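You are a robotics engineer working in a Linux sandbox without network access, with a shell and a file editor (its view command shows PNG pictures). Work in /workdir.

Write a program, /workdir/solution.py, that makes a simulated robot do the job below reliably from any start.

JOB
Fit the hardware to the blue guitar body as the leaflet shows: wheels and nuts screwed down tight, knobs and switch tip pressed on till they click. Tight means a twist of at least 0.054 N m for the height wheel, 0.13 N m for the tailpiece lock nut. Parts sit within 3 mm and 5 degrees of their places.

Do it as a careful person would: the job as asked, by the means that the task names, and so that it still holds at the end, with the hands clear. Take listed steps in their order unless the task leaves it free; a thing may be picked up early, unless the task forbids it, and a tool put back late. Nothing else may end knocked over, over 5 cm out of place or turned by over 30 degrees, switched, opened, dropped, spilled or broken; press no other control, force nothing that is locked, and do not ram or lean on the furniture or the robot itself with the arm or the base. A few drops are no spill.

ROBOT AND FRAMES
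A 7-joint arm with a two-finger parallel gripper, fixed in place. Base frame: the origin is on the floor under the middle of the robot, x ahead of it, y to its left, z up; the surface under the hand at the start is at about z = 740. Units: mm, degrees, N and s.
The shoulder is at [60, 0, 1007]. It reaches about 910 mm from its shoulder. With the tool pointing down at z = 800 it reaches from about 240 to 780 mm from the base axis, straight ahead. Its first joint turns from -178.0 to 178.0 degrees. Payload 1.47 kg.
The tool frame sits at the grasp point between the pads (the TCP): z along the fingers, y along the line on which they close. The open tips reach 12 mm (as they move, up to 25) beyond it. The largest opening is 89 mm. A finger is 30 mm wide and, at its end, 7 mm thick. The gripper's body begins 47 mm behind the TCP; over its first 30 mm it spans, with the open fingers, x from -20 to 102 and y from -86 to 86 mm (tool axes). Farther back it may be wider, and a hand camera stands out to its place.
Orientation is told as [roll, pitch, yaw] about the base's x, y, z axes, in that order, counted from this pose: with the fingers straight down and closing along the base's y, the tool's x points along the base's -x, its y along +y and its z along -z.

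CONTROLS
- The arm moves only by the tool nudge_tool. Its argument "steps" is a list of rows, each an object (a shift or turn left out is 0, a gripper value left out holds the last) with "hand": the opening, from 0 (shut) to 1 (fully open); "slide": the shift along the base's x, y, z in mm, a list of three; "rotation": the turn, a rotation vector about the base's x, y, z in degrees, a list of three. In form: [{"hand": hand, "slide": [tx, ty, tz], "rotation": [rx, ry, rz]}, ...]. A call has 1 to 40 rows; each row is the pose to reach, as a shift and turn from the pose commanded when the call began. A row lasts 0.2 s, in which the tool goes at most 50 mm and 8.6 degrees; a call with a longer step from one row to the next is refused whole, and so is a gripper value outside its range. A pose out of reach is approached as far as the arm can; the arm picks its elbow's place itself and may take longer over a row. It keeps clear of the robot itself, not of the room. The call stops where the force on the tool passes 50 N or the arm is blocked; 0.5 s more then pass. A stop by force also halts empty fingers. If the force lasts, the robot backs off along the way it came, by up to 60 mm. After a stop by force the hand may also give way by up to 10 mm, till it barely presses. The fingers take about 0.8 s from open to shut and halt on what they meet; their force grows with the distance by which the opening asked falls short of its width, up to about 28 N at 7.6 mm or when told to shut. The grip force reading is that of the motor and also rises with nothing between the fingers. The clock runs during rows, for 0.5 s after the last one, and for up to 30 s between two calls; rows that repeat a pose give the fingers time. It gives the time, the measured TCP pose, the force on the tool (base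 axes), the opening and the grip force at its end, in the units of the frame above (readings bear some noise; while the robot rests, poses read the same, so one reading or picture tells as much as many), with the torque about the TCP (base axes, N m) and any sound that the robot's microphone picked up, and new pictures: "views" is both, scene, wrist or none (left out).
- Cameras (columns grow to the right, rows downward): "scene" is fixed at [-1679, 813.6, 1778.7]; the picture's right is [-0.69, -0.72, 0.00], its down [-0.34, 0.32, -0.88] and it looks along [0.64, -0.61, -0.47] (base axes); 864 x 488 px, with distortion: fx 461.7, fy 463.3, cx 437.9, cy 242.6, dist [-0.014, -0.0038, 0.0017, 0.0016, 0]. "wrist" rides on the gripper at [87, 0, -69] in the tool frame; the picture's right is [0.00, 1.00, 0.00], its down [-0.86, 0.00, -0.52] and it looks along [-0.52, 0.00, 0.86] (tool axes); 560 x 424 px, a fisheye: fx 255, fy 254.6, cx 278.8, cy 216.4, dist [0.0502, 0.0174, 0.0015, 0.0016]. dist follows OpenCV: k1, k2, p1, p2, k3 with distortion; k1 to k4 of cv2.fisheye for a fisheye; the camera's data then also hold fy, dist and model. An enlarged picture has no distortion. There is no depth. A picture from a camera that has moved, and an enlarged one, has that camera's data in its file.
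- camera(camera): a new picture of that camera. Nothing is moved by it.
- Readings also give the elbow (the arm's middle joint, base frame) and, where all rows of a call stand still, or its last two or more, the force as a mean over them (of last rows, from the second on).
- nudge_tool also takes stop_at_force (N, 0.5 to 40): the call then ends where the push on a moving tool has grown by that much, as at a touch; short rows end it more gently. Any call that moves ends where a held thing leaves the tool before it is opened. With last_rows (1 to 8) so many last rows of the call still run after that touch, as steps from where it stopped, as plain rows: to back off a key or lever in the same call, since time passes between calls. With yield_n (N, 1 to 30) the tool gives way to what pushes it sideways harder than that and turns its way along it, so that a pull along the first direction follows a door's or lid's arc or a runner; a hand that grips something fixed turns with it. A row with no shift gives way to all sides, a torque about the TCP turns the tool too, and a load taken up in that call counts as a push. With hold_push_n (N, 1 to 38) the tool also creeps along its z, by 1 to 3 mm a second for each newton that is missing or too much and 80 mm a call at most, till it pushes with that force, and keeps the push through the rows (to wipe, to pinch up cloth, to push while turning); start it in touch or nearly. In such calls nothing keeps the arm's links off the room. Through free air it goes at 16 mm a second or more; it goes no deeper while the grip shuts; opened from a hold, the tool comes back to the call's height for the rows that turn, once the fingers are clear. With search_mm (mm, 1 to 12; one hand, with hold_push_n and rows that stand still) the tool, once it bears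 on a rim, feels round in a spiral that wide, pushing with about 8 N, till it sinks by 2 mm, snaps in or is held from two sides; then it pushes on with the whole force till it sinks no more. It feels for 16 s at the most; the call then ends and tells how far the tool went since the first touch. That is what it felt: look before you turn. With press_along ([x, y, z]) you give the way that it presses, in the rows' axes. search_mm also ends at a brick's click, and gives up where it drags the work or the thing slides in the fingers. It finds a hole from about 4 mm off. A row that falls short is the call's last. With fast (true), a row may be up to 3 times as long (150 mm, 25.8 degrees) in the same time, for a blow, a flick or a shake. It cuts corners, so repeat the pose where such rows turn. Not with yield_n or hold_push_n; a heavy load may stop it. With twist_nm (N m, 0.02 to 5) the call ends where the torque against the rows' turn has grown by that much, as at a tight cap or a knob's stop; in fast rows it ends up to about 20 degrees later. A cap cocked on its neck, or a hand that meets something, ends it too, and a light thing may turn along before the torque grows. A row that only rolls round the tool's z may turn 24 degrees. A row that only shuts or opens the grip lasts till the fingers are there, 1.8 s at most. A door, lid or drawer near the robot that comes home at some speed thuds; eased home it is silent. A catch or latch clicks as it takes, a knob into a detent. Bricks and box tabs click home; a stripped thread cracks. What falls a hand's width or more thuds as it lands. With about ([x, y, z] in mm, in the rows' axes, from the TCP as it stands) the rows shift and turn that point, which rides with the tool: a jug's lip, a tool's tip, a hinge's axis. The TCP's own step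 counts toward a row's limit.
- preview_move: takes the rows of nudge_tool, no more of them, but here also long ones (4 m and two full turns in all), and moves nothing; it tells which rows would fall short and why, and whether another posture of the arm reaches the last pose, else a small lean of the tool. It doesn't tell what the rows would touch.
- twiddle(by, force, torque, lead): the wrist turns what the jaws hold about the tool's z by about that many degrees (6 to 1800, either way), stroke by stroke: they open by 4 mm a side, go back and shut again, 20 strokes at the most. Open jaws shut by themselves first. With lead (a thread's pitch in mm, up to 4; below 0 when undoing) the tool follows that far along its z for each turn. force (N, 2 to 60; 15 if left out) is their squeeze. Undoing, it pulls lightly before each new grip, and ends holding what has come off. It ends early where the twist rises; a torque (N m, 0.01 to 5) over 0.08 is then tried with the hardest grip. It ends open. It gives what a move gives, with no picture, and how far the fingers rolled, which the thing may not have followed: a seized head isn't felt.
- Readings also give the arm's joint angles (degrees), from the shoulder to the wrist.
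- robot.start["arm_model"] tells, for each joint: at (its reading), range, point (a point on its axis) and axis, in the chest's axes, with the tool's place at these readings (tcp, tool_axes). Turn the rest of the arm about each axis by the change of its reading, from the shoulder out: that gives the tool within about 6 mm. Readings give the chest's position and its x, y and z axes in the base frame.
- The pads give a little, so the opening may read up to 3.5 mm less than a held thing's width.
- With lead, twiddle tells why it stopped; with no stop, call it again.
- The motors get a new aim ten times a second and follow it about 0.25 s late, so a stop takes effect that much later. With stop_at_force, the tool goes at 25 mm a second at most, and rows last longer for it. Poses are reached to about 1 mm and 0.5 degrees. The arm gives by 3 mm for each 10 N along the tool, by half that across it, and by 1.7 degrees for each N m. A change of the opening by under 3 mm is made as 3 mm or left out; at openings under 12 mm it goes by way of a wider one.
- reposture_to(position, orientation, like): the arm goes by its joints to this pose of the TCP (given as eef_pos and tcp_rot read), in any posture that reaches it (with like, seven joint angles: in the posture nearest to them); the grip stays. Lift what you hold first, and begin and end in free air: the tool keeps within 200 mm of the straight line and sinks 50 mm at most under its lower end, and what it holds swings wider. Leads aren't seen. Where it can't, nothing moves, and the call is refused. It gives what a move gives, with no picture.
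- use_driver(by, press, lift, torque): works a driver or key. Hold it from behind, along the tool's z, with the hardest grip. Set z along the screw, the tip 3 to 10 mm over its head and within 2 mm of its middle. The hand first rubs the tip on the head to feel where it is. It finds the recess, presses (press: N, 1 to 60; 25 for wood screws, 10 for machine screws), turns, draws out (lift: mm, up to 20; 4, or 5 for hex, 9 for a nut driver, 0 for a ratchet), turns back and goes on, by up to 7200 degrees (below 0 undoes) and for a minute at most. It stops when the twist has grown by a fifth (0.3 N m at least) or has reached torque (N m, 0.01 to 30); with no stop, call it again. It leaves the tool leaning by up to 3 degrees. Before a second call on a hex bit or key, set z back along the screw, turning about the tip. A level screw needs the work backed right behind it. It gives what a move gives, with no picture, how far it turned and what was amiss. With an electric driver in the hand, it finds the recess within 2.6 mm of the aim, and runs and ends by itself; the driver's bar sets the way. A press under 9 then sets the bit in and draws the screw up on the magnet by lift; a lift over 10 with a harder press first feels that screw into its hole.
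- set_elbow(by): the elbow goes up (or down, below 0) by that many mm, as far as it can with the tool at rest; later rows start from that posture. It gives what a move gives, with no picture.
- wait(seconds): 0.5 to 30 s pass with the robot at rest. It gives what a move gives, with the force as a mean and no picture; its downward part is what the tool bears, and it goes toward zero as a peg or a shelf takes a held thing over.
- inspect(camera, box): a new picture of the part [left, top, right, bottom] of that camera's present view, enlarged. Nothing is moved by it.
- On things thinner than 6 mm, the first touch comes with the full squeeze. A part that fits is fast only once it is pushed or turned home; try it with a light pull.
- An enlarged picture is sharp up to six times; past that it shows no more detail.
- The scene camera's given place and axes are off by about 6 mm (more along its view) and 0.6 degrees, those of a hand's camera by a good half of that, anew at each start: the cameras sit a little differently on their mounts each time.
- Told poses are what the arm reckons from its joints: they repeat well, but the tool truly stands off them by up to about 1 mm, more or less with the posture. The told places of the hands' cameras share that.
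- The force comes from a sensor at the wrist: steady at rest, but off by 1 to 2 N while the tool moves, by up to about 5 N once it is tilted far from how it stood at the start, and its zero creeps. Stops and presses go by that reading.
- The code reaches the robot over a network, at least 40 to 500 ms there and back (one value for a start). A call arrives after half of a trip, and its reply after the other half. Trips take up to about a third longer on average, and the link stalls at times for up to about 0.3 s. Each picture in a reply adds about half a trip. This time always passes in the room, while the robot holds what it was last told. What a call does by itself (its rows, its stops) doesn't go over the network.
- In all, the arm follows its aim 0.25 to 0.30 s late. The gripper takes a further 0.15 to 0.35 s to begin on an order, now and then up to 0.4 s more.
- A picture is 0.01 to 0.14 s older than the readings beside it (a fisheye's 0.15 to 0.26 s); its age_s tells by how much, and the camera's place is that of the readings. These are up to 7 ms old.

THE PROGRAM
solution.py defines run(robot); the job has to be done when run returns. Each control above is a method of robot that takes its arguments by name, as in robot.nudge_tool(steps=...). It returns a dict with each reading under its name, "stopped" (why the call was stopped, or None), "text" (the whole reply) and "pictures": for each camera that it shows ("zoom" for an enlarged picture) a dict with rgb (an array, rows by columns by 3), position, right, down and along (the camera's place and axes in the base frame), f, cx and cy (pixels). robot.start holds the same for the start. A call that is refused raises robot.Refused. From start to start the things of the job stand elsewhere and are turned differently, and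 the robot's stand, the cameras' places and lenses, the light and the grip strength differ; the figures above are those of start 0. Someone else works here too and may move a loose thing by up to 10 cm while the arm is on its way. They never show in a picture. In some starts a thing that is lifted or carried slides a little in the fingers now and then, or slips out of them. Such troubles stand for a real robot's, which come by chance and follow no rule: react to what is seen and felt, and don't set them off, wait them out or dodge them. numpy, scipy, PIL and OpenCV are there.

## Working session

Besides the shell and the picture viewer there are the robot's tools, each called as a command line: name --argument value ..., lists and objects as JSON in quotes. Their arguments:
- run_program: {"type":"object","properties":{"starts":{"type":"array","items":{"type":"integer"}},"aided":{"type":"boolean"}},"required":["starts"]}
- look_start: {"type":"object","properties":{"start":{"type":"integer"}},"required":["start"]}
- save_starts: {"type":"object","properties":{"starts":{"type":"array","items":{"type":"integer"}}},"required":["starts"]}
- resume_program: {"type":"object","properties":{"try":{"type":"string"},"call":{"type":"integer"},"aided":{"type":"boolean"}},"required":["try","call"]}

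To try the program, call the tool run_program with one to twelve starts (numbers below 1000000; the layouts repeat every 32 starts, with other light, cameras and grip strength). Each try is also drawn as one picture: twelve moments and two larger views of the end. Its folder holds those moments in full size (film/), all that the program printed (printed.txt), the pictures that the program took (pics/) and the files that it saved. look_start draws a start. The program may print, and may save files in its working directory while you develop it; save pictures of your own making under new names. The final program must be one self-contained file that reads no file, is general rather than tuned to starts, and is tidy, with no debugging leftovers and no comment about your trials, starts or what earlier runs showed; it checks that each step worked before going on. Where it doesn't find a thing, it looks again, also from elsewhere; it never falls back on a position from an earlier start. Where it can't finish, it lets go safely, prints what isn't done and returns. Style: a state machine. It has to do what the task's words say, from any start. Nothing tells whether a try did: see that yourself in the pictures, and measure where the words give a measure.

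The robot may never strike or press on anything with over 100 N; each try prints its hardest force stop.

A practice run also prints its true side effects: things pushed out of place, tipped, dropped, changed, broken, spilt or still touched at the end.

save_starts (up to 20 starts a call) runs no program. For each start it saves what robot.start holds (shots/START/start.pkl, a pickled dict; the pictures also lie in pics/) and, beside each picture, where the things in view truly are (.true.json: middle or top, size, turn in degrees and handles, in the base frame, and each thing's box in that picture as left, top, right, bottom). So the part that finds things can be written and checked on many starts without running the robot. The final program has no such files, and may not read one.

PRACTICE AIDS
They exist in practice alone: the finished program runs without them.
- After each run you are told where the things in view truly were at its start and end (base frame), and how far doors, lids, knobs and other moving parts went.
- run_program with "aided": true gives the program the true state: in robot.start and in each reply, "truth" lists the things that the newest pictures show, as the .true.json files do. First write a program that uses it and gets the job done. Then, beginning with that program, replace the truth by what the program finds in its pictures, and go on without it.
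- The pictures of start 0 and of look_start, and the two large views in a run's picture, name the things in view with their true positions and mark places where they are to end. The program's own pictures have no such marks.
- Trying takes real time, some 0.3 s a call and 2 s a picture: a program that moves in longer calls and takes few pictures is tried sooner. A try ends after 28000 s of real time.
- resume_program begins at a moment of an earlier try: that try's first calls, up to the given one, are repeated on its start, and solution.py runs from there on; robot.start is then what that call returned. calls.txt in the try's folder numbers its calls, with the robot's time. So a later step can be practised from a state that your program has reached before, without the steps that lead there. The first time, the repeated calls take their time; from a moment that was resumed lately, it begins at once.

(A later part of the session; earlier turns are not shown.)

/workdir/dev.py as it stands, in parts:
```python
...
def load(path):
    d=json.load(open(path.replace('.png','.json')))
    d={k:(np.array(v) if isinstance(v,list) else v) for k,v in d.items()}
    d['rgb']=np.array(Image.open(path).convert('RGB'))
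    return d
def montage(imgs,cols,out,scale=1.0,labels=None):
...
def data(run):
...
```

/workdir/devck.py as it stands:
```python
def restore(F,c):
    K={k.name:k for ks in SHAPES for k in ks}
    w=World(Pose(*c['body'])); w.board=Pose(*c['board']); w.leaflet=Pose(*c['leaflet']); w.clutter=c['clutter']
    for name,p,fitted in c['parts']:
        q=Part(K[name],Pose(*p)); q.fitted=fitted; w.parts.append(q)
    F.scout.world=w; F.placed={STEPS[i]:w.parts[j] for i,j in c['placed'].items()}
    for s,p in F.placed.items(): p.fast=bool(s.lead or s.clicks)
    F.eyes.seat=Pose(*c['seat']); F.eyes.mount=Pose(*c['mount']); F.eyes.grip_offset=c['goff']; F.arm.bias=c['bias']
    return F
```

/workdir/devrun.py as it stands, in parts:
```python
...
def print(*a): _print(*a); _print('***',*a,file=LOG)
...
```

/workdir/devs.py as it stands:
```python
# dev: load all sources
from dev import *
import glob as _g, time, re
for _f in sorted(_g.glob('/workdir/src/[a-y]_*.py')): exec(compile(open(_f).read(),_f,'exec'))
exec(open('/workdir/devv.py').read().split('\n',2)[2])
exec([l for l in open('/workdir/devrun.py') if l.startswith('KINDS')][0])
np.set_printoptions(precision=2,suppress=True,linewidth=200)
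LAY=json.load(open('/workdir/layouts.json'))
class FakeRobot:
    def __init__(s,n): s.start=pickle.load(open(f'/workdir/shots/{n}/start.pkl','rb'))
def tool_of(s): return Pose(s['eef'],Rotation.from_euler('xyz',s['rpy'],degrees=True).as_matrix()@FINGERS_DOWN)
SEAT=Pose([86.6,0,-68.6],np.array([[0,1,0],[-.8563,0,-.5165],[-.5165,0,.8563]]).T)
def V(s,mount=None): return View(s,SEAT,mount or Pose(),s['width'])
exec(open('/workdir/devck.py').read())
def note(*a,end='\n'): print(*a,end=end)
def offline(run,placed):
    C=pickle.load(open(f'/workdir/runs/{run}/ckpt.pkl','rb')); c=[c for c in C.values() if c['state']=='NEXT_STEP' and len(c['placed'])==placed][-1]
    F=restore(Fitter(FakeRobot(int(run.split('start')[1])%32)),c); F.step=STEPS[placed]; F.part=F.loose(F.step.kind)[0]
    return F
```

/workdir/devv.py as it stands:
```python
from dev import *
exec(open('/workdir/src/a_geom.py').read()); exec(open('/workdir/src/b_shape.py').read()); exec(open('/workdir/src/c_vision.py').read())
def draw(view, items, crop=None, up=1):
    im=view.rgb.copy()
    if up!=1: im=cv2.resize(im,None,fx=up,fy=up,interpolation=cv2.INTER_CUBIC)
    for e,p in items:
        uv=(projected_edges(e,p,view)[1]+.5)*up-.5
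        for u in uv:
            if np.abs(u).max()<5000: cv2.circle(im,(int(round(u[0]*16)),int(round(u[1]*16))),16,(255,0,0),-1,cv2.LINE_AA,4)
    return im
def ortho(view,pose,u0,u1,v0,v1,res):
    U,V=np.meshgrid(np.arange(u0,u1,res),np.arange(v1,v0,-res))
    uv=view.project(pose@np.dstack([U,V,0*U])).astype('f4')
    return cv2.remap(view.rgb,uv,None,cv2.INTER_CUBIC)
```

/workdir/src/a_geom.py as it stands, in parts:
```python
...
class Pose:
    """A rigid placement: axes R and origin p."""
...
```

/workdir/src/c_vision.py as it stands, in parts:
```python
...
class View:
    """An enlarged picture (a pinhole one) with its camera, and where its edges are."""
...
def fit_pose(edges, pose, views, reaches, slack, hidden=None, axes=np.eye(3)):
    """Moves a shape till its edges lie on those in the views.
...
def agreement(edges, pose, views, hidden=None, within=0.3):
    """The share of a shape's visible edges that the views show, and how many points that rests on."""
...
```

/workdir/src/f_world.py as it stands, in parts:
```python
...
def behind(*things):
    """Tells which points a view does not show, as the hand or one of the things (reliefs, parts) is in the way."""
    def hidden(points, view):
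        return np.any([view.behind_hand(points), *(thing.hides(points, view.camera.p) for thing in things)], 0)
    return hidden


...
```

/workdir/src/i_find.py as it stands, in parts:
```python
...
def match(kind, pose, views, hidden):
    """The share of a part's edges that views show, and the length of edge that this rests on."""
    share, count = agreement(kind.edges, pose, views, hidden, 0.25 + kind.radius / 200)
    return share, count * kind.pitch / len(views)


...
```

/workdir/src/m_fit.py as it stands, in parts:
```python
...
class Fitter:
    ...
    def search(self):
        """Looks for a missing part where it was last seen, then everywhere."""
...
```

```bash
cd /workdir; cut -c1-260 runs/028_start104/printed.txt | sed 's/the twist at the wrist rose to the torque asked for/TQ/' | head -60
```

```text
wheel (-45.0, 800.0) [30.9, 14.4, 11.2, 124.7, -4.2, 41.4, 3.2]
down {'by': 1080, 'lead': 0.6, 'force': 15, 'torque': 0.05} rolled 1060.0 strokes 7  [] yaw (-24.0, 798.0) rot 61.0 j7 159.4 p [ 0.3 -0.6 -0.8] t 701.4
time: 701.4
eef_pos: [418.9, 320.6, 824.0]
tcp_rot: [0.5, 0.1, 61.0]
contact_force: [0.5, -0.3, 0.1]
mean force: [0.34, -0.22, 0.0]
wrist_torque: [0.04, 0.07, -0.01]
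gripper_width: 26.7
finger_force: 0.1
joint angles: [44.3, 14.2, -2.8, 124.7, 1.7, 41.4, 159.4]
elbow: [150.1, 84.0, 1278.1]
chest position: [-0.1, 0.1, 1007.1]
chest axes: [[1.0, 0.0, 0.0], [0.0, 1.0, 0.0], [0.0, 0.0, 1.0]]
fingers rolled: 1060.0
strokes: 7
down {'by': 360, 'lead': 0.2, 'force': 15, 'torque': 0.05} rolled 309.0 strokes 4 TQ [] yaw (-24.0, 797.0) rot 120.1 j7 102.6 p [ 0.7 -1.7 -1.8] t 736.1
undo {'by': -30, 'lead': -0.02, 'force': 15} rolled -30.0 strokes 1  [] yaw (6.0, 797.0) rot 150.3 j7 73.7 p [ 0.3 -1.7 -1.7] t 742.3
zero -0.009999999999999998
gripped -0.011666666666666667 27.7 (6.0, 797.0)
 roll -3.0 now 0.00 mean 0.000 (3.0, 797.0) [0.4, 0.3, 0.1]
 roll -6.4 now 0.00 mean -0.005 (-1.0, 797.0) [0.1, 0.1, 0.0]
 roll -9.3 now 0.01 mean 0.018 (-3.0, 797.0) [0.4, -0.4, -0.2]
 roll -12.0 now 0.01 mean 0.018 (-6.0, 797.0) [0.2, -0.8, 0.1]
 roll -15.3 now 0.00 mean 0.005 (-10.0, 797.0) [0.1, -0.3, 0.0]
 roll -18.2 now 0.02 mean 0.020 (-13.0, 797.0) [-0.1, -0.6, 0.2]
 roll -21.2 now 0.02 mean 0.015 (-16.0, 797.0) [0.2, -0.2, 0.2]
 roll -24.2 now 0.04 mean 0.037 (-19.0, 797.0) [0.0, -0.3, 0.1]
 roll -27.2 now 0.06 mean 0.060 (-22.0, 797.0) [0.4, -0.3, 0.2]
 roll -30.2 now 0.07 mean 0.060 (-25.0, 797.0) [0.1, -0.5, 0.0]
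 roll -33.2 now 0.08 mean 0.077 (-28.0, 797.0) [0.1, -0.1, 0.1]
 roll -35.9 now 0.08 mean 0.068 (-30.0, 797.0) [0.2, -0.1, 0.0]
 roll -39.1 now 0.10 mean 0.090 (-34.0, 797.0) [0.3, -0.3, 0.0]
 roll -42.1 now 0.11 mean 0.100 (-37.0, 797.0) [0.2, -0.3, 0.4]
 roll -45.0 now 0.22 mean 0.168 (-38.0, 797.0) [0.0, 0.0, 0.2]
open (-37.0, 797.0)
undo {'by': -40, 'lead': -0.02, 'force': 28} rolled -40.0 strokes 1  [] yaw (-11.0, 797.0) rot 145.2 j7 78.3 p [ 1.4 -1.6 -1.5] t 863.0
level {'by': 90, 'lead': 0.02, 'force': 15, 'torque': 0.05} rolled 1.0 strokes 2 TQ [] yaw (-24.0, 797.0) rot 134.2 j7 89.0 p [ 1.1 -1.8 -1.5] t 875.5
level {'by': 90, 'lead': 0.02, 'force': 15, 'torque': 0.05} rolled 1.0 strokes 2 TQ [] yaw (-27.0, 797.0) rot 132.2 j7 90.8 p [ 1.1 -1.8 -1.5] t 887.8
level {'by': 90, 'lead': 0.02, 'force': 15, 'torque': 0.07} rolled 1.0 strokes 2 TQ [] yaw (-30.0, 797.0) rot 128.6 j7 94.2 p [ 1.1 -2.  -1.6] t 900.2
level {'by': 90, 'lead': 0.02, 'force': 15, 'torque': 0.085} rolled 2.0 strokes 2 TQ [] yaw (-34.0, 797.0) rot 124.1 j7 98.7 p [ 0.9 -1.9 -1.6] t 912.2
level {'by': 90, 'lead': 0.02, 'force': 15, 'torque': 0.085} rolled 1.0 strokes 2 TQ [] yaw (-37.0, 797.0) rot 119.4 j7 103.3 p [ 0.5 -1.3 -1.7] t 924.3
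level {'by': 90, 'lead': 0.02, 'force': 15, 'torque': 0.11} rolled 1.0 strokes 2 TQ [] yaw (-37.0, 797.0) rot 117.1 j7 105.4 p [ 0.8 -1.8 -1.7] t 936.4
level {'by': 90, 'lead': 0.02, 'force': 15, 'torque': 0.14} rolled 1.0 strokes 2 TQ [] yaw (-37.0, 797.0) rot 115.0 j7 107.2 p [ 1.  -2.1 -1.6] t 948.4
level {'by': 90, 'lead': 0.02, 'force': 15, 'torque': 0.14} rolled 1.0 strokes 2 TQ [] yaw (-37.0, 797.0) rot 114.0 j7 108.3 p [ 1.2 -2.5 -1.7] t 960.7
level {'by': 90, 'lead': 0.02, 'force': 15, 'torque': 0.18} rolled 1.0 strokes 2 TQ [] yaw (-37.0, 797.0) rot 111.8 j7 110.4 p [ 1.4 -3.  -1.6] t 973.1
level {'by': 90, 'lead': 0.02, 'force': 15, 'torque': 0.25} rolled 44.0 strokes 2 TQ [] yaw (-37.0, 797.0) rot 116.9 j7 105.5 p [ 1.6 -2.9 -1.3] t 988.0
level {'by': 90, 'lead': 0.02, 'force': 15, 'torque': 0.35} rolled 90.0 strokes 2  [] yaw (-37.0, 797.0) rot 87.5 j7 134.7 p [ 0.1 -0.1 -1.7] t 1001.8
level {'by': 90, 'lead': 0.02, 'force': 15, 'torque': 0.5} rolled 90.0 strokes 2  [] yaw (-37.0, 797.0) rot 117.8 j7 105.4 p [ 0.1 -0.3 -1.2] t 1022.9
```

```bash
cd /workdir && cat > t_hand.py <<'E'
import re,glob,sys,numpy as np,collections
np.set_printoptions(precision=1,suppress=True,linewidth=200)
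V=lambda s:np.array([float(x) for x in s.split()])
R=collections.defaultdict(list)
for f in sorted(sum([glob.glob(f'runs/{p}_*/log.txt') for p in sys.argv[1:]],[])):
    L=open(f).read().splitlines(); kind=None
    for i,l in enumerate(L):
        m=re.match(r'\[\d+ \d+s\] (\w+) ?(.*?)( rss.*)?$',l)
        if m: kind=m.group(2)
        m=re.search(r'in hand \[(.*?)\] (\S+) free \[(.*?)\] (\S+) true \[(.*?)\] (\S+)',l)
        if m:
            n=0
            for l2 in L[i+1:]:
                if l2.startswith('['): break
                n+='poke' in l2
            R[kind].append((f.split('/')[1][9:],V(m.group(1)),float(m.group(2)),V(m.group(3)),V(m.group(5)),int(m.group(6)),n))
for k,rs in R.items():
    s=np.array([r[1] for r in rs]); t=np.array([r[4] for r in rs]); fr=np.array([r[3] for r in rs])
    print(f'{k:16s} n {len(rs)} seen mean',s.mean(0),'sd',s.std(0),'| true mean',t.mean(0),'sd',t.std(0),'| free-true',(fr-t).mean(0),'sd',(fr-t).std(0),'pokes',np.bincount([r[6] for r in rs]))
    for r in rs:
        if np.abs(r[4]).max()>1.35 or np.abs(r[1]).max()>1.5: print('      ',r[0],'seen',r[1],r[2],'free',r[3],'true',r[4],'tilt',r[5],'pokes',r[6])
E
python3 t_hand.py 026 027
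```

```text
spacer           n 32 seen mean [0.2 0.2 0. ] sd [0.6 0.1 0. ] | true mean [ 0.1  0.4 -0.2] sd [0.6 0.6 0.6] | free-true [ 0.7 -0.2 -0.5] sd [0.8 0.6 0.5] pokes [ 0 32]
       73 seen [2.  0.1 0. ] 0.79 free [1.8 0.2 0.2] true [-0.7  0.5  1.7] tilt 1 pokes 1
       74 seen [-1.   0.2 -0. ] 0.7 free [-0.7  0.2 -0.8] true [-1.4 -0.2 -0.7] tilt 1 pokes 1
       104 seen [-1.2  0.1 -0. ] 0.68 free [-1.   0.1 -0.4] true [-0.   0.8 -1.4] tilt 0 pokes 1
height wheel     n 31 seen mean [0.6 0.1 0. ] sd [0.6 0.1 0. ] | true mean [0.1 0.2 0.4] sd [0.6 0.6 0.7] | free-true [ 0.5 -0.1 -0.4] sd [0.6 0.6 0.6] pokes [ 0 27  1  3]
       69 seen [0.3 0.3 0. ] 0.71 free [0.1 0.3 0.3] true [-0.8  1.   1.4] tilt 0 pokes 1
       109 seen [ 2.  -0.1  0. ] 0.78 free [ 1.7 -0.1  0.3] true [1.1 1.2 1.5] tilt 2 pokes 3
       99 seen [ 2.2 -0.   0. ] 0.78 free [1.7 0.  0.4] true [ 0.4 -0.3  1.5] tilt 1 pokes 3
       99 seen [2. 0. 0.] 0.7 free [1.4 0.  0.5] true [-0.5 -0.6  1.8] tilt 1 pokes 2
       99 seen [1.6 0.1 0. ] 0.73 free [0.8 0.1 0.8] true [-0.4 -0.8  1.4] tilt 0 pokes 3
tailpiece        n 13 seen mean [-0.2  0.1  0. ] sd [0.4 0.1 0. ] | true mean [0.2 0.4 0.1] sd [0.4 0.7 0.6] | free-true [-0.7 -0.3  0.3] sd [0.4 0.7 0.4] pokes [ 0 13]
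       69 seen [-0.1  0.2  0. ] 0.65 free [-0.6  0.2  0.6] true [0.2 1.4 0.5] tilt 0 pokes 1
       99 seen [-1.1  0.  -0. ] 0.52 free [-0.9  0.  -0.6] true [-0.2 -0.4 -1.8] tilt 0 pokes 1
bridge           n 11 seen mean [-0.2  0.1  0. ] sd [0.3 0.1 0. ] | true mean [ 0.2  0.2 -0.2] sd [0.6 0.8 0.3] | free-true [-0.8 -0.   0.7] sd [0.6 0.9 0.4] pokes [ 0 11]
       103 seen [-0.4  0.1  0. ] 0.59 free [-0.9  0.1  0.7] true [-0.3  1.7 -0.1] tilt 0 pokes 1
lock nut         n 22 seen mean [0.5 0.2 0. ] sd [0.6 0.1 0. ] | true mean [0.1 0.2 0.1] sd [0.5 0.7 0.4] | free-true [ 0.3 -0.1  0.2] sd [0.5 0.7 0.4] pokes [ 0 22]
       69 seen [0.6 0.2 0. ] 0.62 free [0.4 0.2 0.5] true [ 0.6  1.5 -0.2] tilt 0 pokes 1
       103 seen [ 2. -0.  0.] 0.59 free [ 0.7 -0.   1.2] true [-0.3  0.7  1.4] tilt 0 pokes 1
       110 seen [1.9 0.4 0. ] 0.64 free [ 2.1  0.4 -0. ] true [ 1.7 -0.6  0.6] tilt 0 pokes 1
black humbucker  n 8 seen mean [ 0.2  0.1 -0. ] sd [0.5 0.1 0. ] | true mean [ 0.2  0.2 -0.3] sd [0.7 0.7 0.7] | free-true [ 0.1 -0.   0.3] sd [0.5 0.7 0.5] pokes [0 8]
       100 seen [-0.2  0.2 -0. ] 0.87 free [-0.   0.2 -0.3] true [ 0.1  0.2 -1.6] tilt 0 pokes 1
gold humbucker   n 8 seen mean [0.1 0.1 0. ] sd [0.4 0.1 0. ] | true mean [ 0.   0.4 -0.3] sd [0.7 0.5 0.5] | free-true [ 0.1 -0.3  0.3] sd [0.7 0.6 0.5] pokes [0 8]
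pickup ring      n 15 seen mean [0.2 0.1 0. ] sd [0.3 0.2 0. ] | true mean [0.2 0.3 0.4] sd [0.4 0.7 0.5] | free-true [-0.1 -0.2 -0.2] sd [0.2 0.8 0.5] pokes [ 0 15]
       104 seen [0.6 0.2 0. ] 0.59 free [0.6 0.2 0.4] true [0.7 0.2 1.4] tilt 2 pokes 1
amber knob       n 12 seen mean [ 0.2  0.2 -0. ] sd [0.6 0.1 0. ] | true mean [-0.1  0.6 -0.1] sd [0.7 0.5 0.5] | free-true [ 0.5 -0.4  0. ] sd [0.5 0.5 0.4] pokes [ 0 12]
black knob       n 12 seen mean [0.5 0.2 0. ] sd [0.4 0.1 0. ] | true mean [-62.9  16.  -21.4] sd [115.7  55.4  32.6] | free-true [ 63.3 -15.8  21.6] sd [115.8  55.4  32.6] pokes [ 0 12]
       70 seen [1.1 0.2 0. ] 0.82 free [0.3 0.2 1.1] true [-286.1  -31.6  -76.2] tilt 0 pokes 1
       74 seen [0.4 0.2 0. ] 0.88 free [0.4 0.2 0. ] true [ 31.5 -45.  -30. ] tilt 0 pokes 1
       103 seen [ 0.3  0.1 -0. ] 0.87 free [ 1.   0.1 -0.5] true [-269.1   97.8  -76.1] tilt 0 pokes 1
       104 seen [0.3 0.1 0. ] 0.9 free [0.3 0.1 0. ] true [-230.   165.   -75.8] tilt 0 pokes 1
switch ring      n 5 seen mean [0.2 0.2 0. ] sd [0.3 0.1 0. ] | true mean [0.1 0.3 0.2] sd [0.3 0.5 0.1] | free-true [ 0.1 -0.1 -0.1] sd [0.3 0.5 0.3] pokes [0 5]
switch tip       n 3 seen mean [ 0.   0.1 -0.1] sd [0.  0.1 0.3] | true mean [-0.8  0.5 -0.2] sd [0.8 0.6 0.2] | free-true [ 0.5 -0.4  0.1] sd [0.8 0.5 0.1] pokes [0 0 1 2]
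       107 seen [-0.   0.2 -0.2] 0.8 free [-0.4  0.3 -0.1] true [-1.9  1.  -0.1] tilt 1 pokes 2
```

```bash
cd /workdir && sed -n 14,66p runs/027_start99/log.txt | cut -c1-190; sed -n 92,120p runs/027_start99/log.txt | cut -c1-190
```

```text
  found lock nut [ 230.  -181.9   -5. ] T78
  found switch tip [ 458.2 -106.9   -6.8] T123
  plan [274.4 -68.6  12.1] T0 true [ 0.4  0.4 -0.5] 0
[175 578s] PICK spacer rss 196 cpu 213
  before grasp [ 0.19 -0.1  -0.  ] 0.90 93.60
  gripped 12.70 of 13.00 F [-0.2 -0.2  0.1] lean 0.00
[181 598s] HOVER spacer
  in hand [ 0.16  0.02 -0.  ] 0.80 free [ 0.97  0.03 -0.92] 0.58 true [-0.4 -0.7 -0.7] 0
  place [-0.21  0.13 -0.  ] 0.87 81.40
  poke (0, 0) off [ 0.06 -0.25]  touch 22.85 [-0.1 -0.1  0. ]  
  lowered 0.25 room 23.00 [-0.1  0.1  0.4]
[191 623s] CHECK spacer
  check [ 0.37 -0.25  0.02] 0.36 0 0.69 3
  plan [329.3 -68.6  12.1] T0 true [ 0.4  0.4 -0.6] 0
[207 652s] PICK spacer
  before grasp [ 0.09 -0.03 -0.  ] 0.88 93.60
  gripped 12.70 of 13.00 F [0.2 0.  0.3] lean 0.00
[213 670s] HOVER spacer
  in hand [ 0.27  0.04 -0.  ] 0.81 free [ 1.19  0.04 -1.01] 0.55 true [ 0.1 -0.4 -0.5] 1
  place [-0.09 -0.07  0.  ] 0.90 80.10
  poke (0, 0) off [-0.01 -0.04]  touch 22.35 [-0.2  0.   0. ]  
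  lowered 0.25 room 22.50 [-0.2  0.2  0.7]
[223 695s] CHECK spacer
  check [-0.18  0.2  -0.02] 0.77 0 0.72 3
  plan [ 274.3 -125.5   11. ] T0 true [ 0.3  0.4 -0.5] 0
[238 722s] PICK height wheel
  before grasp [-0.09  0.19  0.  ] 0.71 103.00
  gripped 17.90 of 17.70 F [-0.1  0.2  0.1] lean 0.00
[244 740s] HOVER height wheel
  in hand [ 2.16 -0.01  0.  ] 0.78 free [1.68 0.01 0.43] 0.57 true [ 0.4 -0.3  1.5] 1
  place [0.19 0.2  0.  ] 0.88 60.80
  poke (0, 0) off [ 0.06 -0.34]  touch 17.72 [0.  0.2 0.8]  push 17.42 [-0.3  0.9  5.8]  
  poke (1.1, 0) off [0.44 0.13]  touch 17.52 [-0.2  0.3  1.4]  push 17.61 [-0.3  0.2  5. ]  
  poke (-1.1, 0) off [-1.27  0.11]  touch 14.23 [ 0.   0.  -0.2]  
  lowered 1.53 room 15.00 [0.  0.6 0.5]
[259 774s] SCREW height wheel
  twiddle 2.69 0 None 968.00
  twiddle 1.00 0 the twist at the wrist rose to the torque asked for 188.00
  twiddle 1.00 0 the twist at the wrist rose to the torque asked for 252.00
  twiddle 1.00 0 the twist at the wrist rose to the torque asked for 1.00
  tightness 0.02 [(np.float64(-0.7), np.float64(0.22))] 26.30
[273 921s] CHECK height wheel
  check [-0.08  0.29  0.01] 0.27 0 0.62 3
  plan [ 329.4 -125.6   11. ] T0 true [ 0.4  0.5 -0.5] 0
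[289 949s] PICK height wheel
  before grasp [-0.2  0.1  0. ] 0.71 103.00
  gripped 17.90 of 17.70 F [ 0.   0.6 -0.2] lean 0.00
[296 969s] HOVER height wheel
  in hand [1.98 0.02 0.  ] 0.70 free [1.44 0.03 0.48] 0.48 true [-0.5 -0.6  1.8] 1
  place [-0.08  0.11 -0.  ] 0.85 60.50
  poke (0, 0) off [-0.19 -0.73]  touch 17.55 [-0.4  0.7  0.4]  push 17.34 [-0.5  1.   6.6]  
  poke (1.1, 0) off [-1.15 -0.07]  touch 15.57 [-4.3  5.8  0.6]  
  lowered 13.76 room 16.50 [-1.6  3.2  0.5]
*** The height wheel does not sit at its place
  plan [ 53.7 -37.4  50.1] T0 true [ 0.4  0.6 -0.4] 0
[343 1061s] PICK height wheel
  before grasp [-0.45  0.11  0.  ] 0.64 102.00
  gripped 17.90 of 17.70 F [-0.1  1.2  0.3] lean 0.00
[349 1081s] HOVER height wheel
  in hand [1.64 0.08 0.  ] 0.73 free [0.82 0.09 0.77] 0.48 true [-0.4 -0.8  1.4] 0
  place [ 0.25 -0.09  0.  ] 0.85 60.50
  poke (0, 0) off [-0.23 -0.22]  touch 17.77 [-0.2  0.3  0.5]  push 17.57 [0.5 1.1 5.6]  
  poke (1.1, 0) off [0.78 0.16]  touch 17.57 [-0.3  0.6  0.9]  push 17.57 [-0.5  0.8  6.4]  
  poke (-1.1, 0) off [-1.48  0.25]  touch 16.07 [-0.1  0.3  0. ]  
  lowered 1.67 room 17.00 [1.1 1.4 0. ]
[363 1112s] SCREW height wheel
  twiddle 2.89 0.00 None 1041.00
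  twiddle 1.00 0 None 360.00
  twiddle 1.00 0 the twist at the wrist rose to the torque asked for 45.00
  twiddle 1.00 0 the twist at the wrist rose to the torque asked for 1.00
[374 1247s] CHECK height wheel
  check [0.07 0.02 0.3 ] 0.42 0 0.63 3
  plan [-335.9 -115.5    5.3] T0 true [ 0.8  0.1 -0.4] 0
[381 1258s] PICK tailpiece
  before grasp [ 0.2  -0.18 -0.  ] 0.85 386.00
  gripped 17.90 of 17.80 F [0.1 0.8 0.2] lean 0.00
[388 1279s] HOVER tailpiece
  in hand [-1.1   0.02 -0.  ] 0.52 free [-0.94  0.03 -0.6 ] 0.32 true [-0.2 -0.4 -1.8] 0
  place [-0.05 -0.16 -0.  ] 0.62 101.00
  poke (0, 0) off [0.65 0.2 ]  touch 22.46 [ 0.2  0.5 -0.3]  
  lowered 9.26 room 15.50 [0.  0.6 0.7]
[397 1302s] CHECK tailpiece
```

```bash
cd /workdir && grep -h -A1 "CHECK" runs/02[67]_*/log.txt | grep -v '^--' | paste - - | awk '{$1="";$2="";print}' | sed 's/CHECK//; s/\[ */[/; s/  */ /g' | sort | awk '{k=$1" "$2; if(k!=p) printf "\n%s: ",k; p=k; sub(/.*check /,""); printf "%s; ",$0}' | cut -c1-1500; cat t_over.py; sed -n 176,190p runs/027_start96/log.txt
```

```text
amber knob: [-0.07 0.01 -0.21] 0.35 0 0.83 3; [-0.14 -0.11 0.11] 0.16 0 0.90 3; [-0.15 0.21 -0.09] 0.25 0 0.90 3; [-0.19 -0.25 -0.45] 0.27 0 0.92 3; [-0.26 0.17 0.39] 0.20 0 0.83 3; [0. 0.15 0.17] 0.09 0 0.86 3; [0.04 0.13 -0.08] 0.12 0 0.82 3; [0.04 0.3 0.3 ] 0.29 0 0.91 3; [0.05 -0.1 -0.2 ] 0.23 0 0.89 3; [0.06 0.06 -0.19] 0.25 0 0.89 3; [0.11 -0.03 0.02] 0.23 0 0.80 3; [0.15 -0.07 -0.17] 0.22 0 0.82 3; 
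black humbucker: [-0.07 0.46 0.79] 0.04 0.02 0.91 3; [-0.08 0.08 0.08] 0.23 0.18 0.87 3; [-0.52 0.04 0.36] 0.47 0.03 0.85 3; [0.01 -0.5 0.43] 0.32 0.37 0.87 3; [0.04 0.27 0.32] 0.09 0.09 0.92 3; [0.05 0.05 0.74] 0.41 0.16 0.88 3; [0.12 0.01 0.8 ] 0.67 0.10 0.91 3; [0.54 -0.2 0.49] 0.58 0.14 0.90 3; 
black knob: [-0.04 0.18 -0.19] 0.41 0 0.86 3; [-0.06 0.34 0.35] 0.13 0 0.81 3; [-0.08 -0.02 0.05] 0.07 0 0.83 3; [-0.17 -0.04 0.23] 0.44 0 0.77 3; [-0.17 -0.06 0.14] 0.35 0 0.81 3; [-0.22 -0.31 0.04] 0.56 0 0.74 3; [-0.25 -0.06 0.04] 0.67 0 0.82 3; [-0.28 0.03 0.03] 0.22 0 0.74 3; [0.04 -0.18 -0.15] 0.17 0 0.82 3; [0.15 -0.19 -0.31] 0.13 0 0.81 3; [0.16 0.04 -0.06] 0.24 0 0.85 3; [0.17 0.01 0.04] 0.11 0 0.82 3; 
bridge check: [-0.02 -0.1 -0.39] 0.83 0.13 0.67 3; [-0.03 -0.13 -0.32] 0.41 0.05 0.69 3; [-0.05 0.09 0.09] 0.66 0.05 0.69 3; [-0.13 -0.39 0.19] 0.77 0.31 0.69 3; [-0.18 -0.88 0.45] 0.43 0.11 0.66 3; [-0.41 -0.3 0.24] 1.80 0.10 0.63 3; [-0.54 -0.28 0.33] 0.37 0.03 0.69 3; [-1.04 -0.57 -0.21] 1.96 0.09 0.61 3; [0.04 -0.12 0.21] 0.60 0.13 0.64 3; [0.04 0.09 -0.07] 0.97 0.06 0.69 3; [0.07 0.62 0.12] 0.54 0.13 0.70 3; [0.17 0.07 0.21] 0.09 0.14 0.69 3; [0.26 0.11 0.26] 0.57 0.02 0.69 3; [0.33 0.3 0.25] 0.39 0.12 0.68 3; [0.4 -0.14 -0.16] 0.33 0.25 0.70 3; 
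gold humbucker: [-0.1 0.02 0.29] 0.95 0.08 0.91 3; [-0.23 0.46 0.13] 0.35 0.14 0.88 3; [-0.32 -0.09 -0.12] 0.85 0.28 0.88 3; [-0.43 0.11 0.44] 0.16 0.09 0.91 3; [-0.44 -0.23 0.54] 0.32 0.10 0.85 3; [-0.57 0.06 0.06] 0.73 0.13 0.91 3; [-1.21 0.03 3.29] 3.20 0.14 0.89 3; [0.23 -0.25 0.3 ] 0.28 0.02 0.89 3; [0.32 0.39 0.75] 0.93 0.19 0.85 3; 
height wheel: [-0.01 0.06 -0.27] 1.04 0 0.58 3; [-0.01 0.41 0.08] 0.39 0 0.58 3; [-0.02 0.43 1.95] 0.01 0 0.52 3; [-0.04 0.16 0.08] 0.50 0 0.57 3; [-0.06 0.47 0.12] 0.57 0 0.59 3; [-0.07 0.26 0.01] 0.92 0 0.62 3; [-0.08 0.29 0.01] 0.27 0 0.62 3; [-0.09 0.05 13.3 ] 0.18 0 0.10 3; [-0.13 -0.04 0.11] 0.38 0 0.59 3; [-0.13 0.05 0.55] 0.38 0 0.51 3; [-0.14 0.2 -0.01] 0.67 0 0.57 3; [-0.15 0.18 -0.22] 0.40 0 0.57 3; [-0.16 -0.75 7.93] 0.21 0 0.01 3; [-0.17 0.16 0.28] 0.53 0 0.55 3; [-0.18 0.06 0.08] 0.45 0 0.58 3; [-0.22 0.12 -0.07] 0.64 0 0.57 3; [-0.26 -0.25 -0.15] 0.18 0 0.50 3; [-0.27 0.06 -0.06] 0.72 0 0.59 3; [-0.28 0.15 1.49] 0.57 0 0.58 3; [-0.3 0.4 -0.11] 0.45 0 0.58 3; [-0.41 0.27 3.08] 0.33 0 0.06 3; [-0.45 -0.41 2.21] 0.95 0 0.38 3; [0.04 0.04 -0.45] 0.72 0 0.57 3; [0.05 -0.01 0.1 ] 0.13 0 0.63 3; [0.06 0.29 0.17] 0.53 0 0.59 3; [0.07 0.02 0.3 ] 0.42 0 0.63 3; [0.09 0.02 0.22] 0.78 0 0.57 3; [0.1 -0.12 -0.07] 0.75 0 0.62 3; [0.1 0.38 0.91] 0.10 0 0.56 3; [0.19 -0.01 0.22] 0.30 0 0.63 3; [0.2 0.04 -0.06] 0.90 0 0.61 3; [0.31 -0.04 0.07] 0.36 0 0.57 3; [0.41 0.33 -0.1 ] 0.89 0 0.60 3; 
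lock nut: [-0.02 -0.1 0.01] 0.49 0 0.60 3; [-0.04 0.05 0.05] 0.82 0 0.67 3; [-0.05 0.09 0.3 ] 0.01 0 0.64 3; [-0.1 -0.21 0.33] 0.26 0 0.65 3; [-0.15 0.25 3.94] 0.61 0 0.58 3; [-0.22 0.16 0.29] 0.40 0 0.68 3; [-0.23 -0.02 0.59] 0.61 0 0.61 3; [-0.23 -0.09 -0.13] 0.48 0 0.64 3; [-0.28 -0.22 3.8 ] 0.88 0 0.61 3; [-0.28 0.03 0.37] 1.09 0 0.68 3; [-0.34 0.23 1.04] 0.44 0 0.64 3; [-0.45 -0.11 0.34] 0.38 0 0.61 3; [0.01 -0.13 0.12] 0.70 0 0.67 3; [0.03 -0.17 0.45] 0.25 0 0.66 3; [0.03 0.12 0.04] 0.62 0 0.66 3; [0.03 0.58 4.09] 0.77 0 0.59 3; [0.05 -0.07 0.03] 0.73 0 0.67 3; [0.05 0.59 2.03] 1.37 0 0.46 3; [0.07 0.08 0.81] 1.47 0 0.67 3; [0.11 -0.09 0.29] 1.16 0 0.69 3; [0.25 0.17 0.25] 0.77 0 0.63 3; [0.26 -0.09 0.38] 0.56 0 0.64 3; [0.26 0.18 4.76] 0.59 0 0.09 3; [0.27 -0.13 0.13] 0.67 0 0.68 3; [0.46 -0.07 0.91] 0.80 0 0.65 3; 
pickup ring: [-0.04 0.29 -0.06] 0.82 0.23 0.92 3; [-0.3 0.64 -0.17] 0.52 0.34 0.91 3; [-0.46 -0.16 -0.49] 0.78 0.17 0.89 3; [-0.62 -0.07 0.43] 0.05 0.47 0.89 3; [-0.64 -0.13 -0.35] 0.69 0.42 0.89 3; [-0.64 0.38 -0.13] 0.67 0.28 0.89 3; [-0.86 0.16 -0.06] 1.81 0.90 0.94 3; [-0.92 0.09 -0.44] 1.31 0.07 0.89 3; [0.13 0.68 1.65] 0.73 0.14 0.93 3; [0.24 -0.21 2.18] 0.56 0.16 0.88 3; [0.3 0.01 -0.11] 0.41 0.03 0.92 3; [0.32 -0.75 0.17] 0.79 0.20 0.89 3; [0.54 -0.22 -0.45] 0.23 0.64 0.90 3; [0.62 -0.16 0.01] 0.31 0.17 0.85 3; [1.2 0.43 1.86] 1.08 0.37 0.94 3; 
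spacer check: [-0.01 -0.53 0.37] 0.60 0 0.63 3; [-0.01 0.48 0.03] 0.19 0 0.72 3; [-0.04 0.68 0.06] 0.34 0 0.79 3; [-0.04 0.73 0.48] 0.39 0 0.73 3; [-0.13 0.63 0.58] 0.26 0 0.68 3; [-0.18 0.2 -0.02] 0.77 0 0.72 3; [-0.18 0.62 0.72] 0.70 0 0.71 3; [-0.23 0.34 0.35] 0.86 0 0.71 3; [-0.24 0.23 0.37] 0.37 0 0.62 3; [-0.28 -0.26 -0.27] 0.07 0 0.74 3; [-0.29 0.06 0.27] 0.30 0 0.69 3; [-0.34 -0.5 -0.04] 0.31 0 0.73 3; [-0.35 0.33 0.17] 0.48 0 0.68 3; [-0.39 0.46 -0.09] 0.09 0 0.70 3; [-0.45 0.25 0.06] 0.94 0 0.59 3; [-0.49 0.3 -0.16] 0.80 0 0.70 3; [0.08 0.18 -0. ] 1.24 0 0.62 3; [0.09 0.14 -0.15] 0.61 0 0.71 3; [0.13 -0.26 0.33] 0.10 0 0.74 3; [0.13 0.86 0.44] 0.13 0 0.73 3; [0.14 -0.01 -0.28] 0.80 0 0.71 3; [0.14 0.04 0.14] 0.35 0 0.70 3; [0.14 0.35 0.43] 0.67 0 0.64 3; [0.19 -0.04 0.25] 0.29 0 0.74 3; [0.23 0.14 0.48] 0.67 0 0.61 3; [0.31 -0.11 0.13] 1.21 0 0.67 3; [0.33 -0.26 0.14] 0.24 0 0.68 3; [0.35 0.16 0.11] 0.73 0 0.72 3; [0.37 -0.25 0.02] 0.36 0 0.69 3; [0.4 -0.17 0.35] 0.06 0 0.70 3; [0.42 -0.17 0.31] 1.38 0 0.68 3; [0.49 0.27 0.38] 0.32 0 0.71 3; 
switch ring: [-0.25 0.53 -0.19] 0.20 0 0.80 3; [-0.42 0.72 0.38] 0.72 0 0.77 3; [-0.72 -0.14 -0.21] 0.40 0 0.81 3; [-1.14 -0.66 -0.31] 0.27 0 0.80 3; [0.13 -0.05 0.15] 0.55 0 0.80 3; [0.44 -0.21 0.41] 0.86 0 0.81 3; 
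switch tip: [-0.07 -0.25 0.75] 0.25 0 0.18 3; [-0.28 -0.21 0.5 ] 0.65 0 0.16 3; [-0.6 -0.5 0.51] 0.97 0 0.72 3; [0.07 -0.98 0.74] 0.07 0 0.57 3; [0.14 -0.39 0.08] 0.64 0 0.63 3; [0.21 -0.29 0.56] 0.48 0 0.60 3; [0.25 -0.32 0.63] 0.61 0 0.67 3; 
tailpiece check: [-0.07 -0.07 0.25] 0.65 0.06 0.75 3; [-0.07 -0.27 0.11] 1.01 0.16 0.76 3; [-0.08 -0.19 0.4 ] 0.41 0.25 0.75 3; [-0.19 0.13 0.14] 1.24 0.06 0.79 3; [-0.21 0.05 0.22] 0.20 0.15 0.76 3; [-0.23 0.07 1.1 ] 1.58 0.18 0.74 3; [-0.32 0.09 0.65] 0.14 0.40 0.81 3; [-1.27 -0.54 0.02] 2.26 0.12 0.73 3; [0.04 -0.09 0.09] 0.21 0.01 0.75 3; [0.06 -0.08 0.73] 0.71 0.17 0.75 3; [0.11 -0.17 0.44] 2.16 0.04 0.73 3; [0.26 0.32 0.56] 1.45 0.11 0.72 3; [0.31 0.16 0.57] 0.97 0.22 0.80 3; [0.33 -0.36 -0.01] 1.65 0.08 0.76 3; [0.44 0.09 0.22] 0.38 0.11 0.75 3; 
from devs import *
import sys
# t_over.py run pattern [max] : overlays of recorded fits
d=data(sys.argv[1]); K={k.name:k for ks in SHAPES for k in ks}; M=Pose(*d['mount']); S=Pose(*d['seat']); ims=[]; lab=[]
for i,name,p,R in d['over']:
    s=d['shots'][i]
    if re.search(sys.argv[2],s['tag']):
        v=View(s,S,M,s['width']); ims.append(draw(v,[(K[name].edges,Pose(p,R))])); lab.append(f"{s['call']} {s['tag']}")
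n=int(sys.argv[3]) if len(sys.argv)>3 else 6
montage(ims[-n:],min(n,4),'/tmp/o.png',min(1,3/min(n,4))*0.8,lab[-n:])
  check [ 0.23 -0.25  0.3 ] 0.28 0.02 0.89 3
  plan [-323.6   -0.7   11.2] T0 true [-1.4  0.4 -0.1] 0
[634 2158s] PICK pickup ring
  before grasp [-0.03  0.04  0.  ] 0.68 500.00
  gripped 45.60 of 46.00 F [-0.6  0.7  0.1] lean 0.00
[641 2177s] HOVER pickup ring
  in hand [0.11 0.08 0.01] 0.59 free [-0.16  0.17  0.54] -0.18 true [ 0.1 -1.   0.5] 1
  place [ 0.74 -0.36  0.  ] 0.66 277.60
  poke (0, 0) off [0.09 0.19]  touch 6.60 [-0.7  0.8 -0.1]  
  lowered 6.60 room 0.00 [-0.7  0.8 -0.1]
[648 2193s] CHECK pickup ring
  check [ 0.24 -0.21  2.18] 0.56 0.16 0.88 3
*** The pickup ring does not sit at its place
  plan [11.4  1.  46.8] T0 true [-0.5  0.   0.2] 0
[661 2206s] SHOVE pickup ring
```

```bash
cd /workdir && python3 - <<'E'
import pickle
for run,names in (('027_start96',['pickup ring']),('027_start100',['pickup ring']),('027_start107',['gold humbucker','pickup ring'])):
    d=pickle.load(open(f'runs/{run}/data.pkl','rb')); print(run)
    for t in d['truth']:
        if t['name'] in names and t['centre'][2]>785 and t['centre'][2]<812: print('  ',t['name'],t['centre'],t['yaw'],t['tilt'],t['foot_top_z'])
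E
grep -n -A12 "HOVER gold" runs/027_start107/log.txt | cut -c1-150; grep -n -A40 "INSPECT" runs/027_start107/log.txt | cut -c1-150 | head -40
```

```text
027_start96
   pickup ring [125.0, 563.0, 797.0] -45.0 1 [793.0, 801.0]
   pickup ring [362.0, 327.0, 810.0] -45.0 1 [806.0, 814.0]
   pickup ring [362.0, 327.0, 808.0] -45.0 1 [804.0, 812.0]
   pickup ring [362.0, 326.0, 800.0] -45.0 0 [797.0, 804.0]
027_start100
   pickup ring [231.0, 527.0, 798.0] -45.0 2 [793.0, 803.0]
   pickup ring [467.0, 290.0, 811.0] -45.0 2 [806.0, 816.0]
   pickup ring [467.0, 291.0, 808.0] -45.0 2 [803.0, 813.0]
   pickup ring [467.0, 291.0, 800.0] -45.0 0 [797.0, 804.0]
   pickup ring [174.0, 584.0, 797.0] -46.0 2 [793.0, 801.0]
   pickup ring [396.0, 362.0, 809.0] -46.0 2 [805.0, 814.0]
   pickup ring [396.0, 362.0, 807.0] -46.0 2 [803.0, 811.0]
   pickup ring [396.0, 362.0, 803.0] -46.0 2 [798.0, 807.0]
   pickup ring [396.0, 363.0, 801.0] -46.0 1 [797.0, 805.0]
   pickup ring [396.0, 362.0, 800.0] -45.0 0 [797.0, 804.0]
027_start107
   gold humbucker [327.0, 301.0, 798.0] -164.0 0 [785.0, 812.0]
   gold humbucker [436.0, 27.0, 809.0] 90.0 0 [795.0, 822.0]
   gold humbucker [436.0, 27.0, 806.0] 90.0 0 [792.0, 819.0]
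   gold humbucker [436.0, 27.0, 798.0] 90.0 0 [784.0, 811.0]
   gold humbucker [436.0, 27.0, 795.0] 90.0 0 [781.0, 808.0]
   gold humbucker [436.0, 27.0, 794.0] 90.0 0 [781.0, 808.0]
   pickup ring [436.0, 260.0, 798.0] -90.0 1 [794.0, 801.0]
   pickup ring [437.0, -75.0, 809.0] -90.0 1 [805.0, 813.0]
   pickup ring [437.0, -75.0, 806.0] -90.0 1 [802.0, 810.0]
   pickup ring [437.0, -75.0, 800.0] -90.0 0 [797.0, 804.0]
   pickup ring [436.0, 340.0, 796.0] -90.0 0 [793.0, 800.0]
   pickup ring [436.0, 27.0, 809.0] -90.0 0 [805.0, 812.0]
   pickup ring [436.0, 27.0, 806.0] -90.0 0 [802.0, 809.0]
   pickup ring [436.0, 27.0, 802.0] -90.0 0 [799.0, 806.0]
   pickup ring [437.0, 27.0, 801.0] -90.0 0 [797.0, 804.0]
   pickup ring [436.0, 27.0, 800.0] -90.0 0 [797.0, 804.0]
155:[662 2282s] HOVER gold humbucker
156-  in hand [0.83 0.2  0.  ] 0.86 free [0.92 0.21 0.05] -0.31 true [0.1 0.5 0.2] 0
157-  place [-0.17  0.07 -0.  ] 0.73 36.00
158-  poke (0, 0) off [0.13 0.14]  touch -4.28 [-0.4  0.  -1.1]  
159-  lowered -15.38 room 11.00 [-0.5  0.  -0.9]
160-[671 2308s] CHECK gold humbucker
161-  check [-0.43  0.11  0.44] 0.16 0.09 0.91 3
162-  plan [-325.9   -1.1   12. ] T0 true [-0.1 -0.8 -1.1] 0
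163-[687 2336s] PICK pickup ring
164-  before grasp [ 0.2  -0.1  -0.01] 0.75 544.00
165-  gripped 45.60 of 46.00 F [-0.5  0.2  0.5] lean 0.00
166-[694 2356s] HOVER pickup ring
167-  in hand [0.06 0.1  0.  ] 0.75 free [ 0.14  0.13 -0.1 ] -0.14 true [ 0.4  0.3 -0.1] 1
319:[1193 3604s] INSPECT switch tip rss 208 cpu 543
320-  inspect spacer 0.00 0.00
321-  inspect spacer 0.00 0.00
322-  inspect height wheel 0.32 46.00
323-  inspect height wheel 0.49 28.00
324-  inspect tailpiece 0.82 203.60
325-  inspect bridge 0.33 465.48
326-  inspect lock nut 0.41 169.50
327-  inspect lock nut 0.30 171.00
328-  inspect black humbucker 0.53 580.40
329-  inspect gold humbucker 0.33 494.40
330-  inspect pickup ring 0.64 434.00
331-  inspect pickup ring 0.46 590.00
332-  inspect amber knob 0.52 186.42
333-  inspect amber knob 0.70 182.26
334-  inspect black knob 0.66 179.40
335-  inspect black knob 0.61 75.40
336-  inspect switch ring 0.47 180.00
337-  inspect switch tip 0.47 55.30
338-[1195 3607s] CHECK bridge
339-  check [-0.18 -0.88  0.45] 0.43 0.11 0.66 3
340:[1202 3620s] INSPECT bridge rss 208 cpu 544
341-[1202 3620s] CHECK gold humbucker
342-  check [-1.21  0.03  3.29] 3.20 0.14 0.89 3
343-*** The gold humbucker does not sit at its place
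344-  plan [-91.3   1.4  45.2] T0 true [-0.9 -0.8 -4.4] 0
345-[1219 3641s] SHOVE gold humbucker
346-*** Trouble in SHOVE: there is no room to take the gold humbucker
347-[1219 3641s] RECOVER gold humbucker
348-  plan [-91.    1.1  46.3] T0 true [-0.5 -0.6 -5.5] 0
349-[1229 3653s] SHOVE gold humbucker
350-*** Trouble in SHOVE: there is no room to take the gold humbucker
351-[1229 3653s] RECOVER gold humbucker
352-  plan [-91.    1.1  46.5] T0 true [-0.5 -0.6 -5.7] 0
353-[1239 3665s] SHOVE gold humbucker
354-*** Trouble in SHOVE: there is no room to take the gold humbucker
355-[1239 3665s] RECOVER gold humbucker
356-  plan [-91.1   1.1  46.5] T0 true [-0.6 -0.6 -5.7] 0
357-[1249 3677s] SHOVE gold humbucker
358-*** Trouble in SHOVE: there is no room to take the gold humbucker
```

```bash
cd /workdir && export OMP_NUM_THREADS=1 OPENBLAS_NUM_THREADS=1 && cat > t_chk.py <<'E'
from devs import *
import sys
run=sys.argv[1]; d=data(run); K={k.name:k for ks in SHAPES for k in ks}; M=Pose(*d['mount']); S=Pose(*d['seat'])
rec=[o for o in d['over'] if d['shots'][o[0]]['tag']=='CHECK '+sys.argv[2]][int(sys.argv[3])]
i,name,p,R=rec; kind=K[name]; views=[V(d['shots'][j],M) for j in (i-2,i-1,i)]
views=[View(d['shots'][j],S,M,d['shots'][j]['width']) for j in (i-2,i-1,i)]
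print([v.camera.p-p for v in views])
hid=behind()
ims=[]
for dz in (1,0,-1,-2,-3):
    f=fit_pose(kind.edges,Pose(p+Z*dz,R),views,(1.2,.7,.5,.5),(2,2,.01,3,3,3),hid); print(dz,f.p-p,match(kind,f,views,hid),agreement(kind.edges,f,views,hid,.2))
    if dz in(0,-2): ims+=[draw(v,[(kind.edges,f)]) for v in views]
montage(ims,3,'/tmp/o.png',.9)
E
./py t_chk.py 027_start96 'pickup ring' 0
```

```text
[array([  2.7 ,  -1.21, 213.56]), array([  2.49,  -0.93, 213.57]), array([  2.07,  -1.05, 213.56])]
1 [ 0.05 -0.03  1.  ] (np.float64(0.8085814823481898), np.float64(394.0)) (np.float64(0.46953987835448213), np.float64(591.0))
0 [-0.03 -0.04 -0.  ] (np.float64(0.8602032583906286), np.float64(396.0)) (np.float64(0.5100305897222089), np.float64(594.0))
-1 [-0.01  0.01 -1.  ] (np.float64(0.8689806872029356), np.float64(399.3333333333333)) (np.float64(0.5382153019980298), np.float64(599.0))
-2 [-0.06 -0.15 -2.  ] (np.float64(0.8696891107427355), np.float64(420.6666666666667)) (np.float64(0.5608477504958463), np.float64(631.0))
-3 [-0.03  0.01 -3.  ] (np.float64(0.8513497547852429), np.float64(423.3333333333333)) (np.float64(0.5889118892244728), np.float64(635.0))
```

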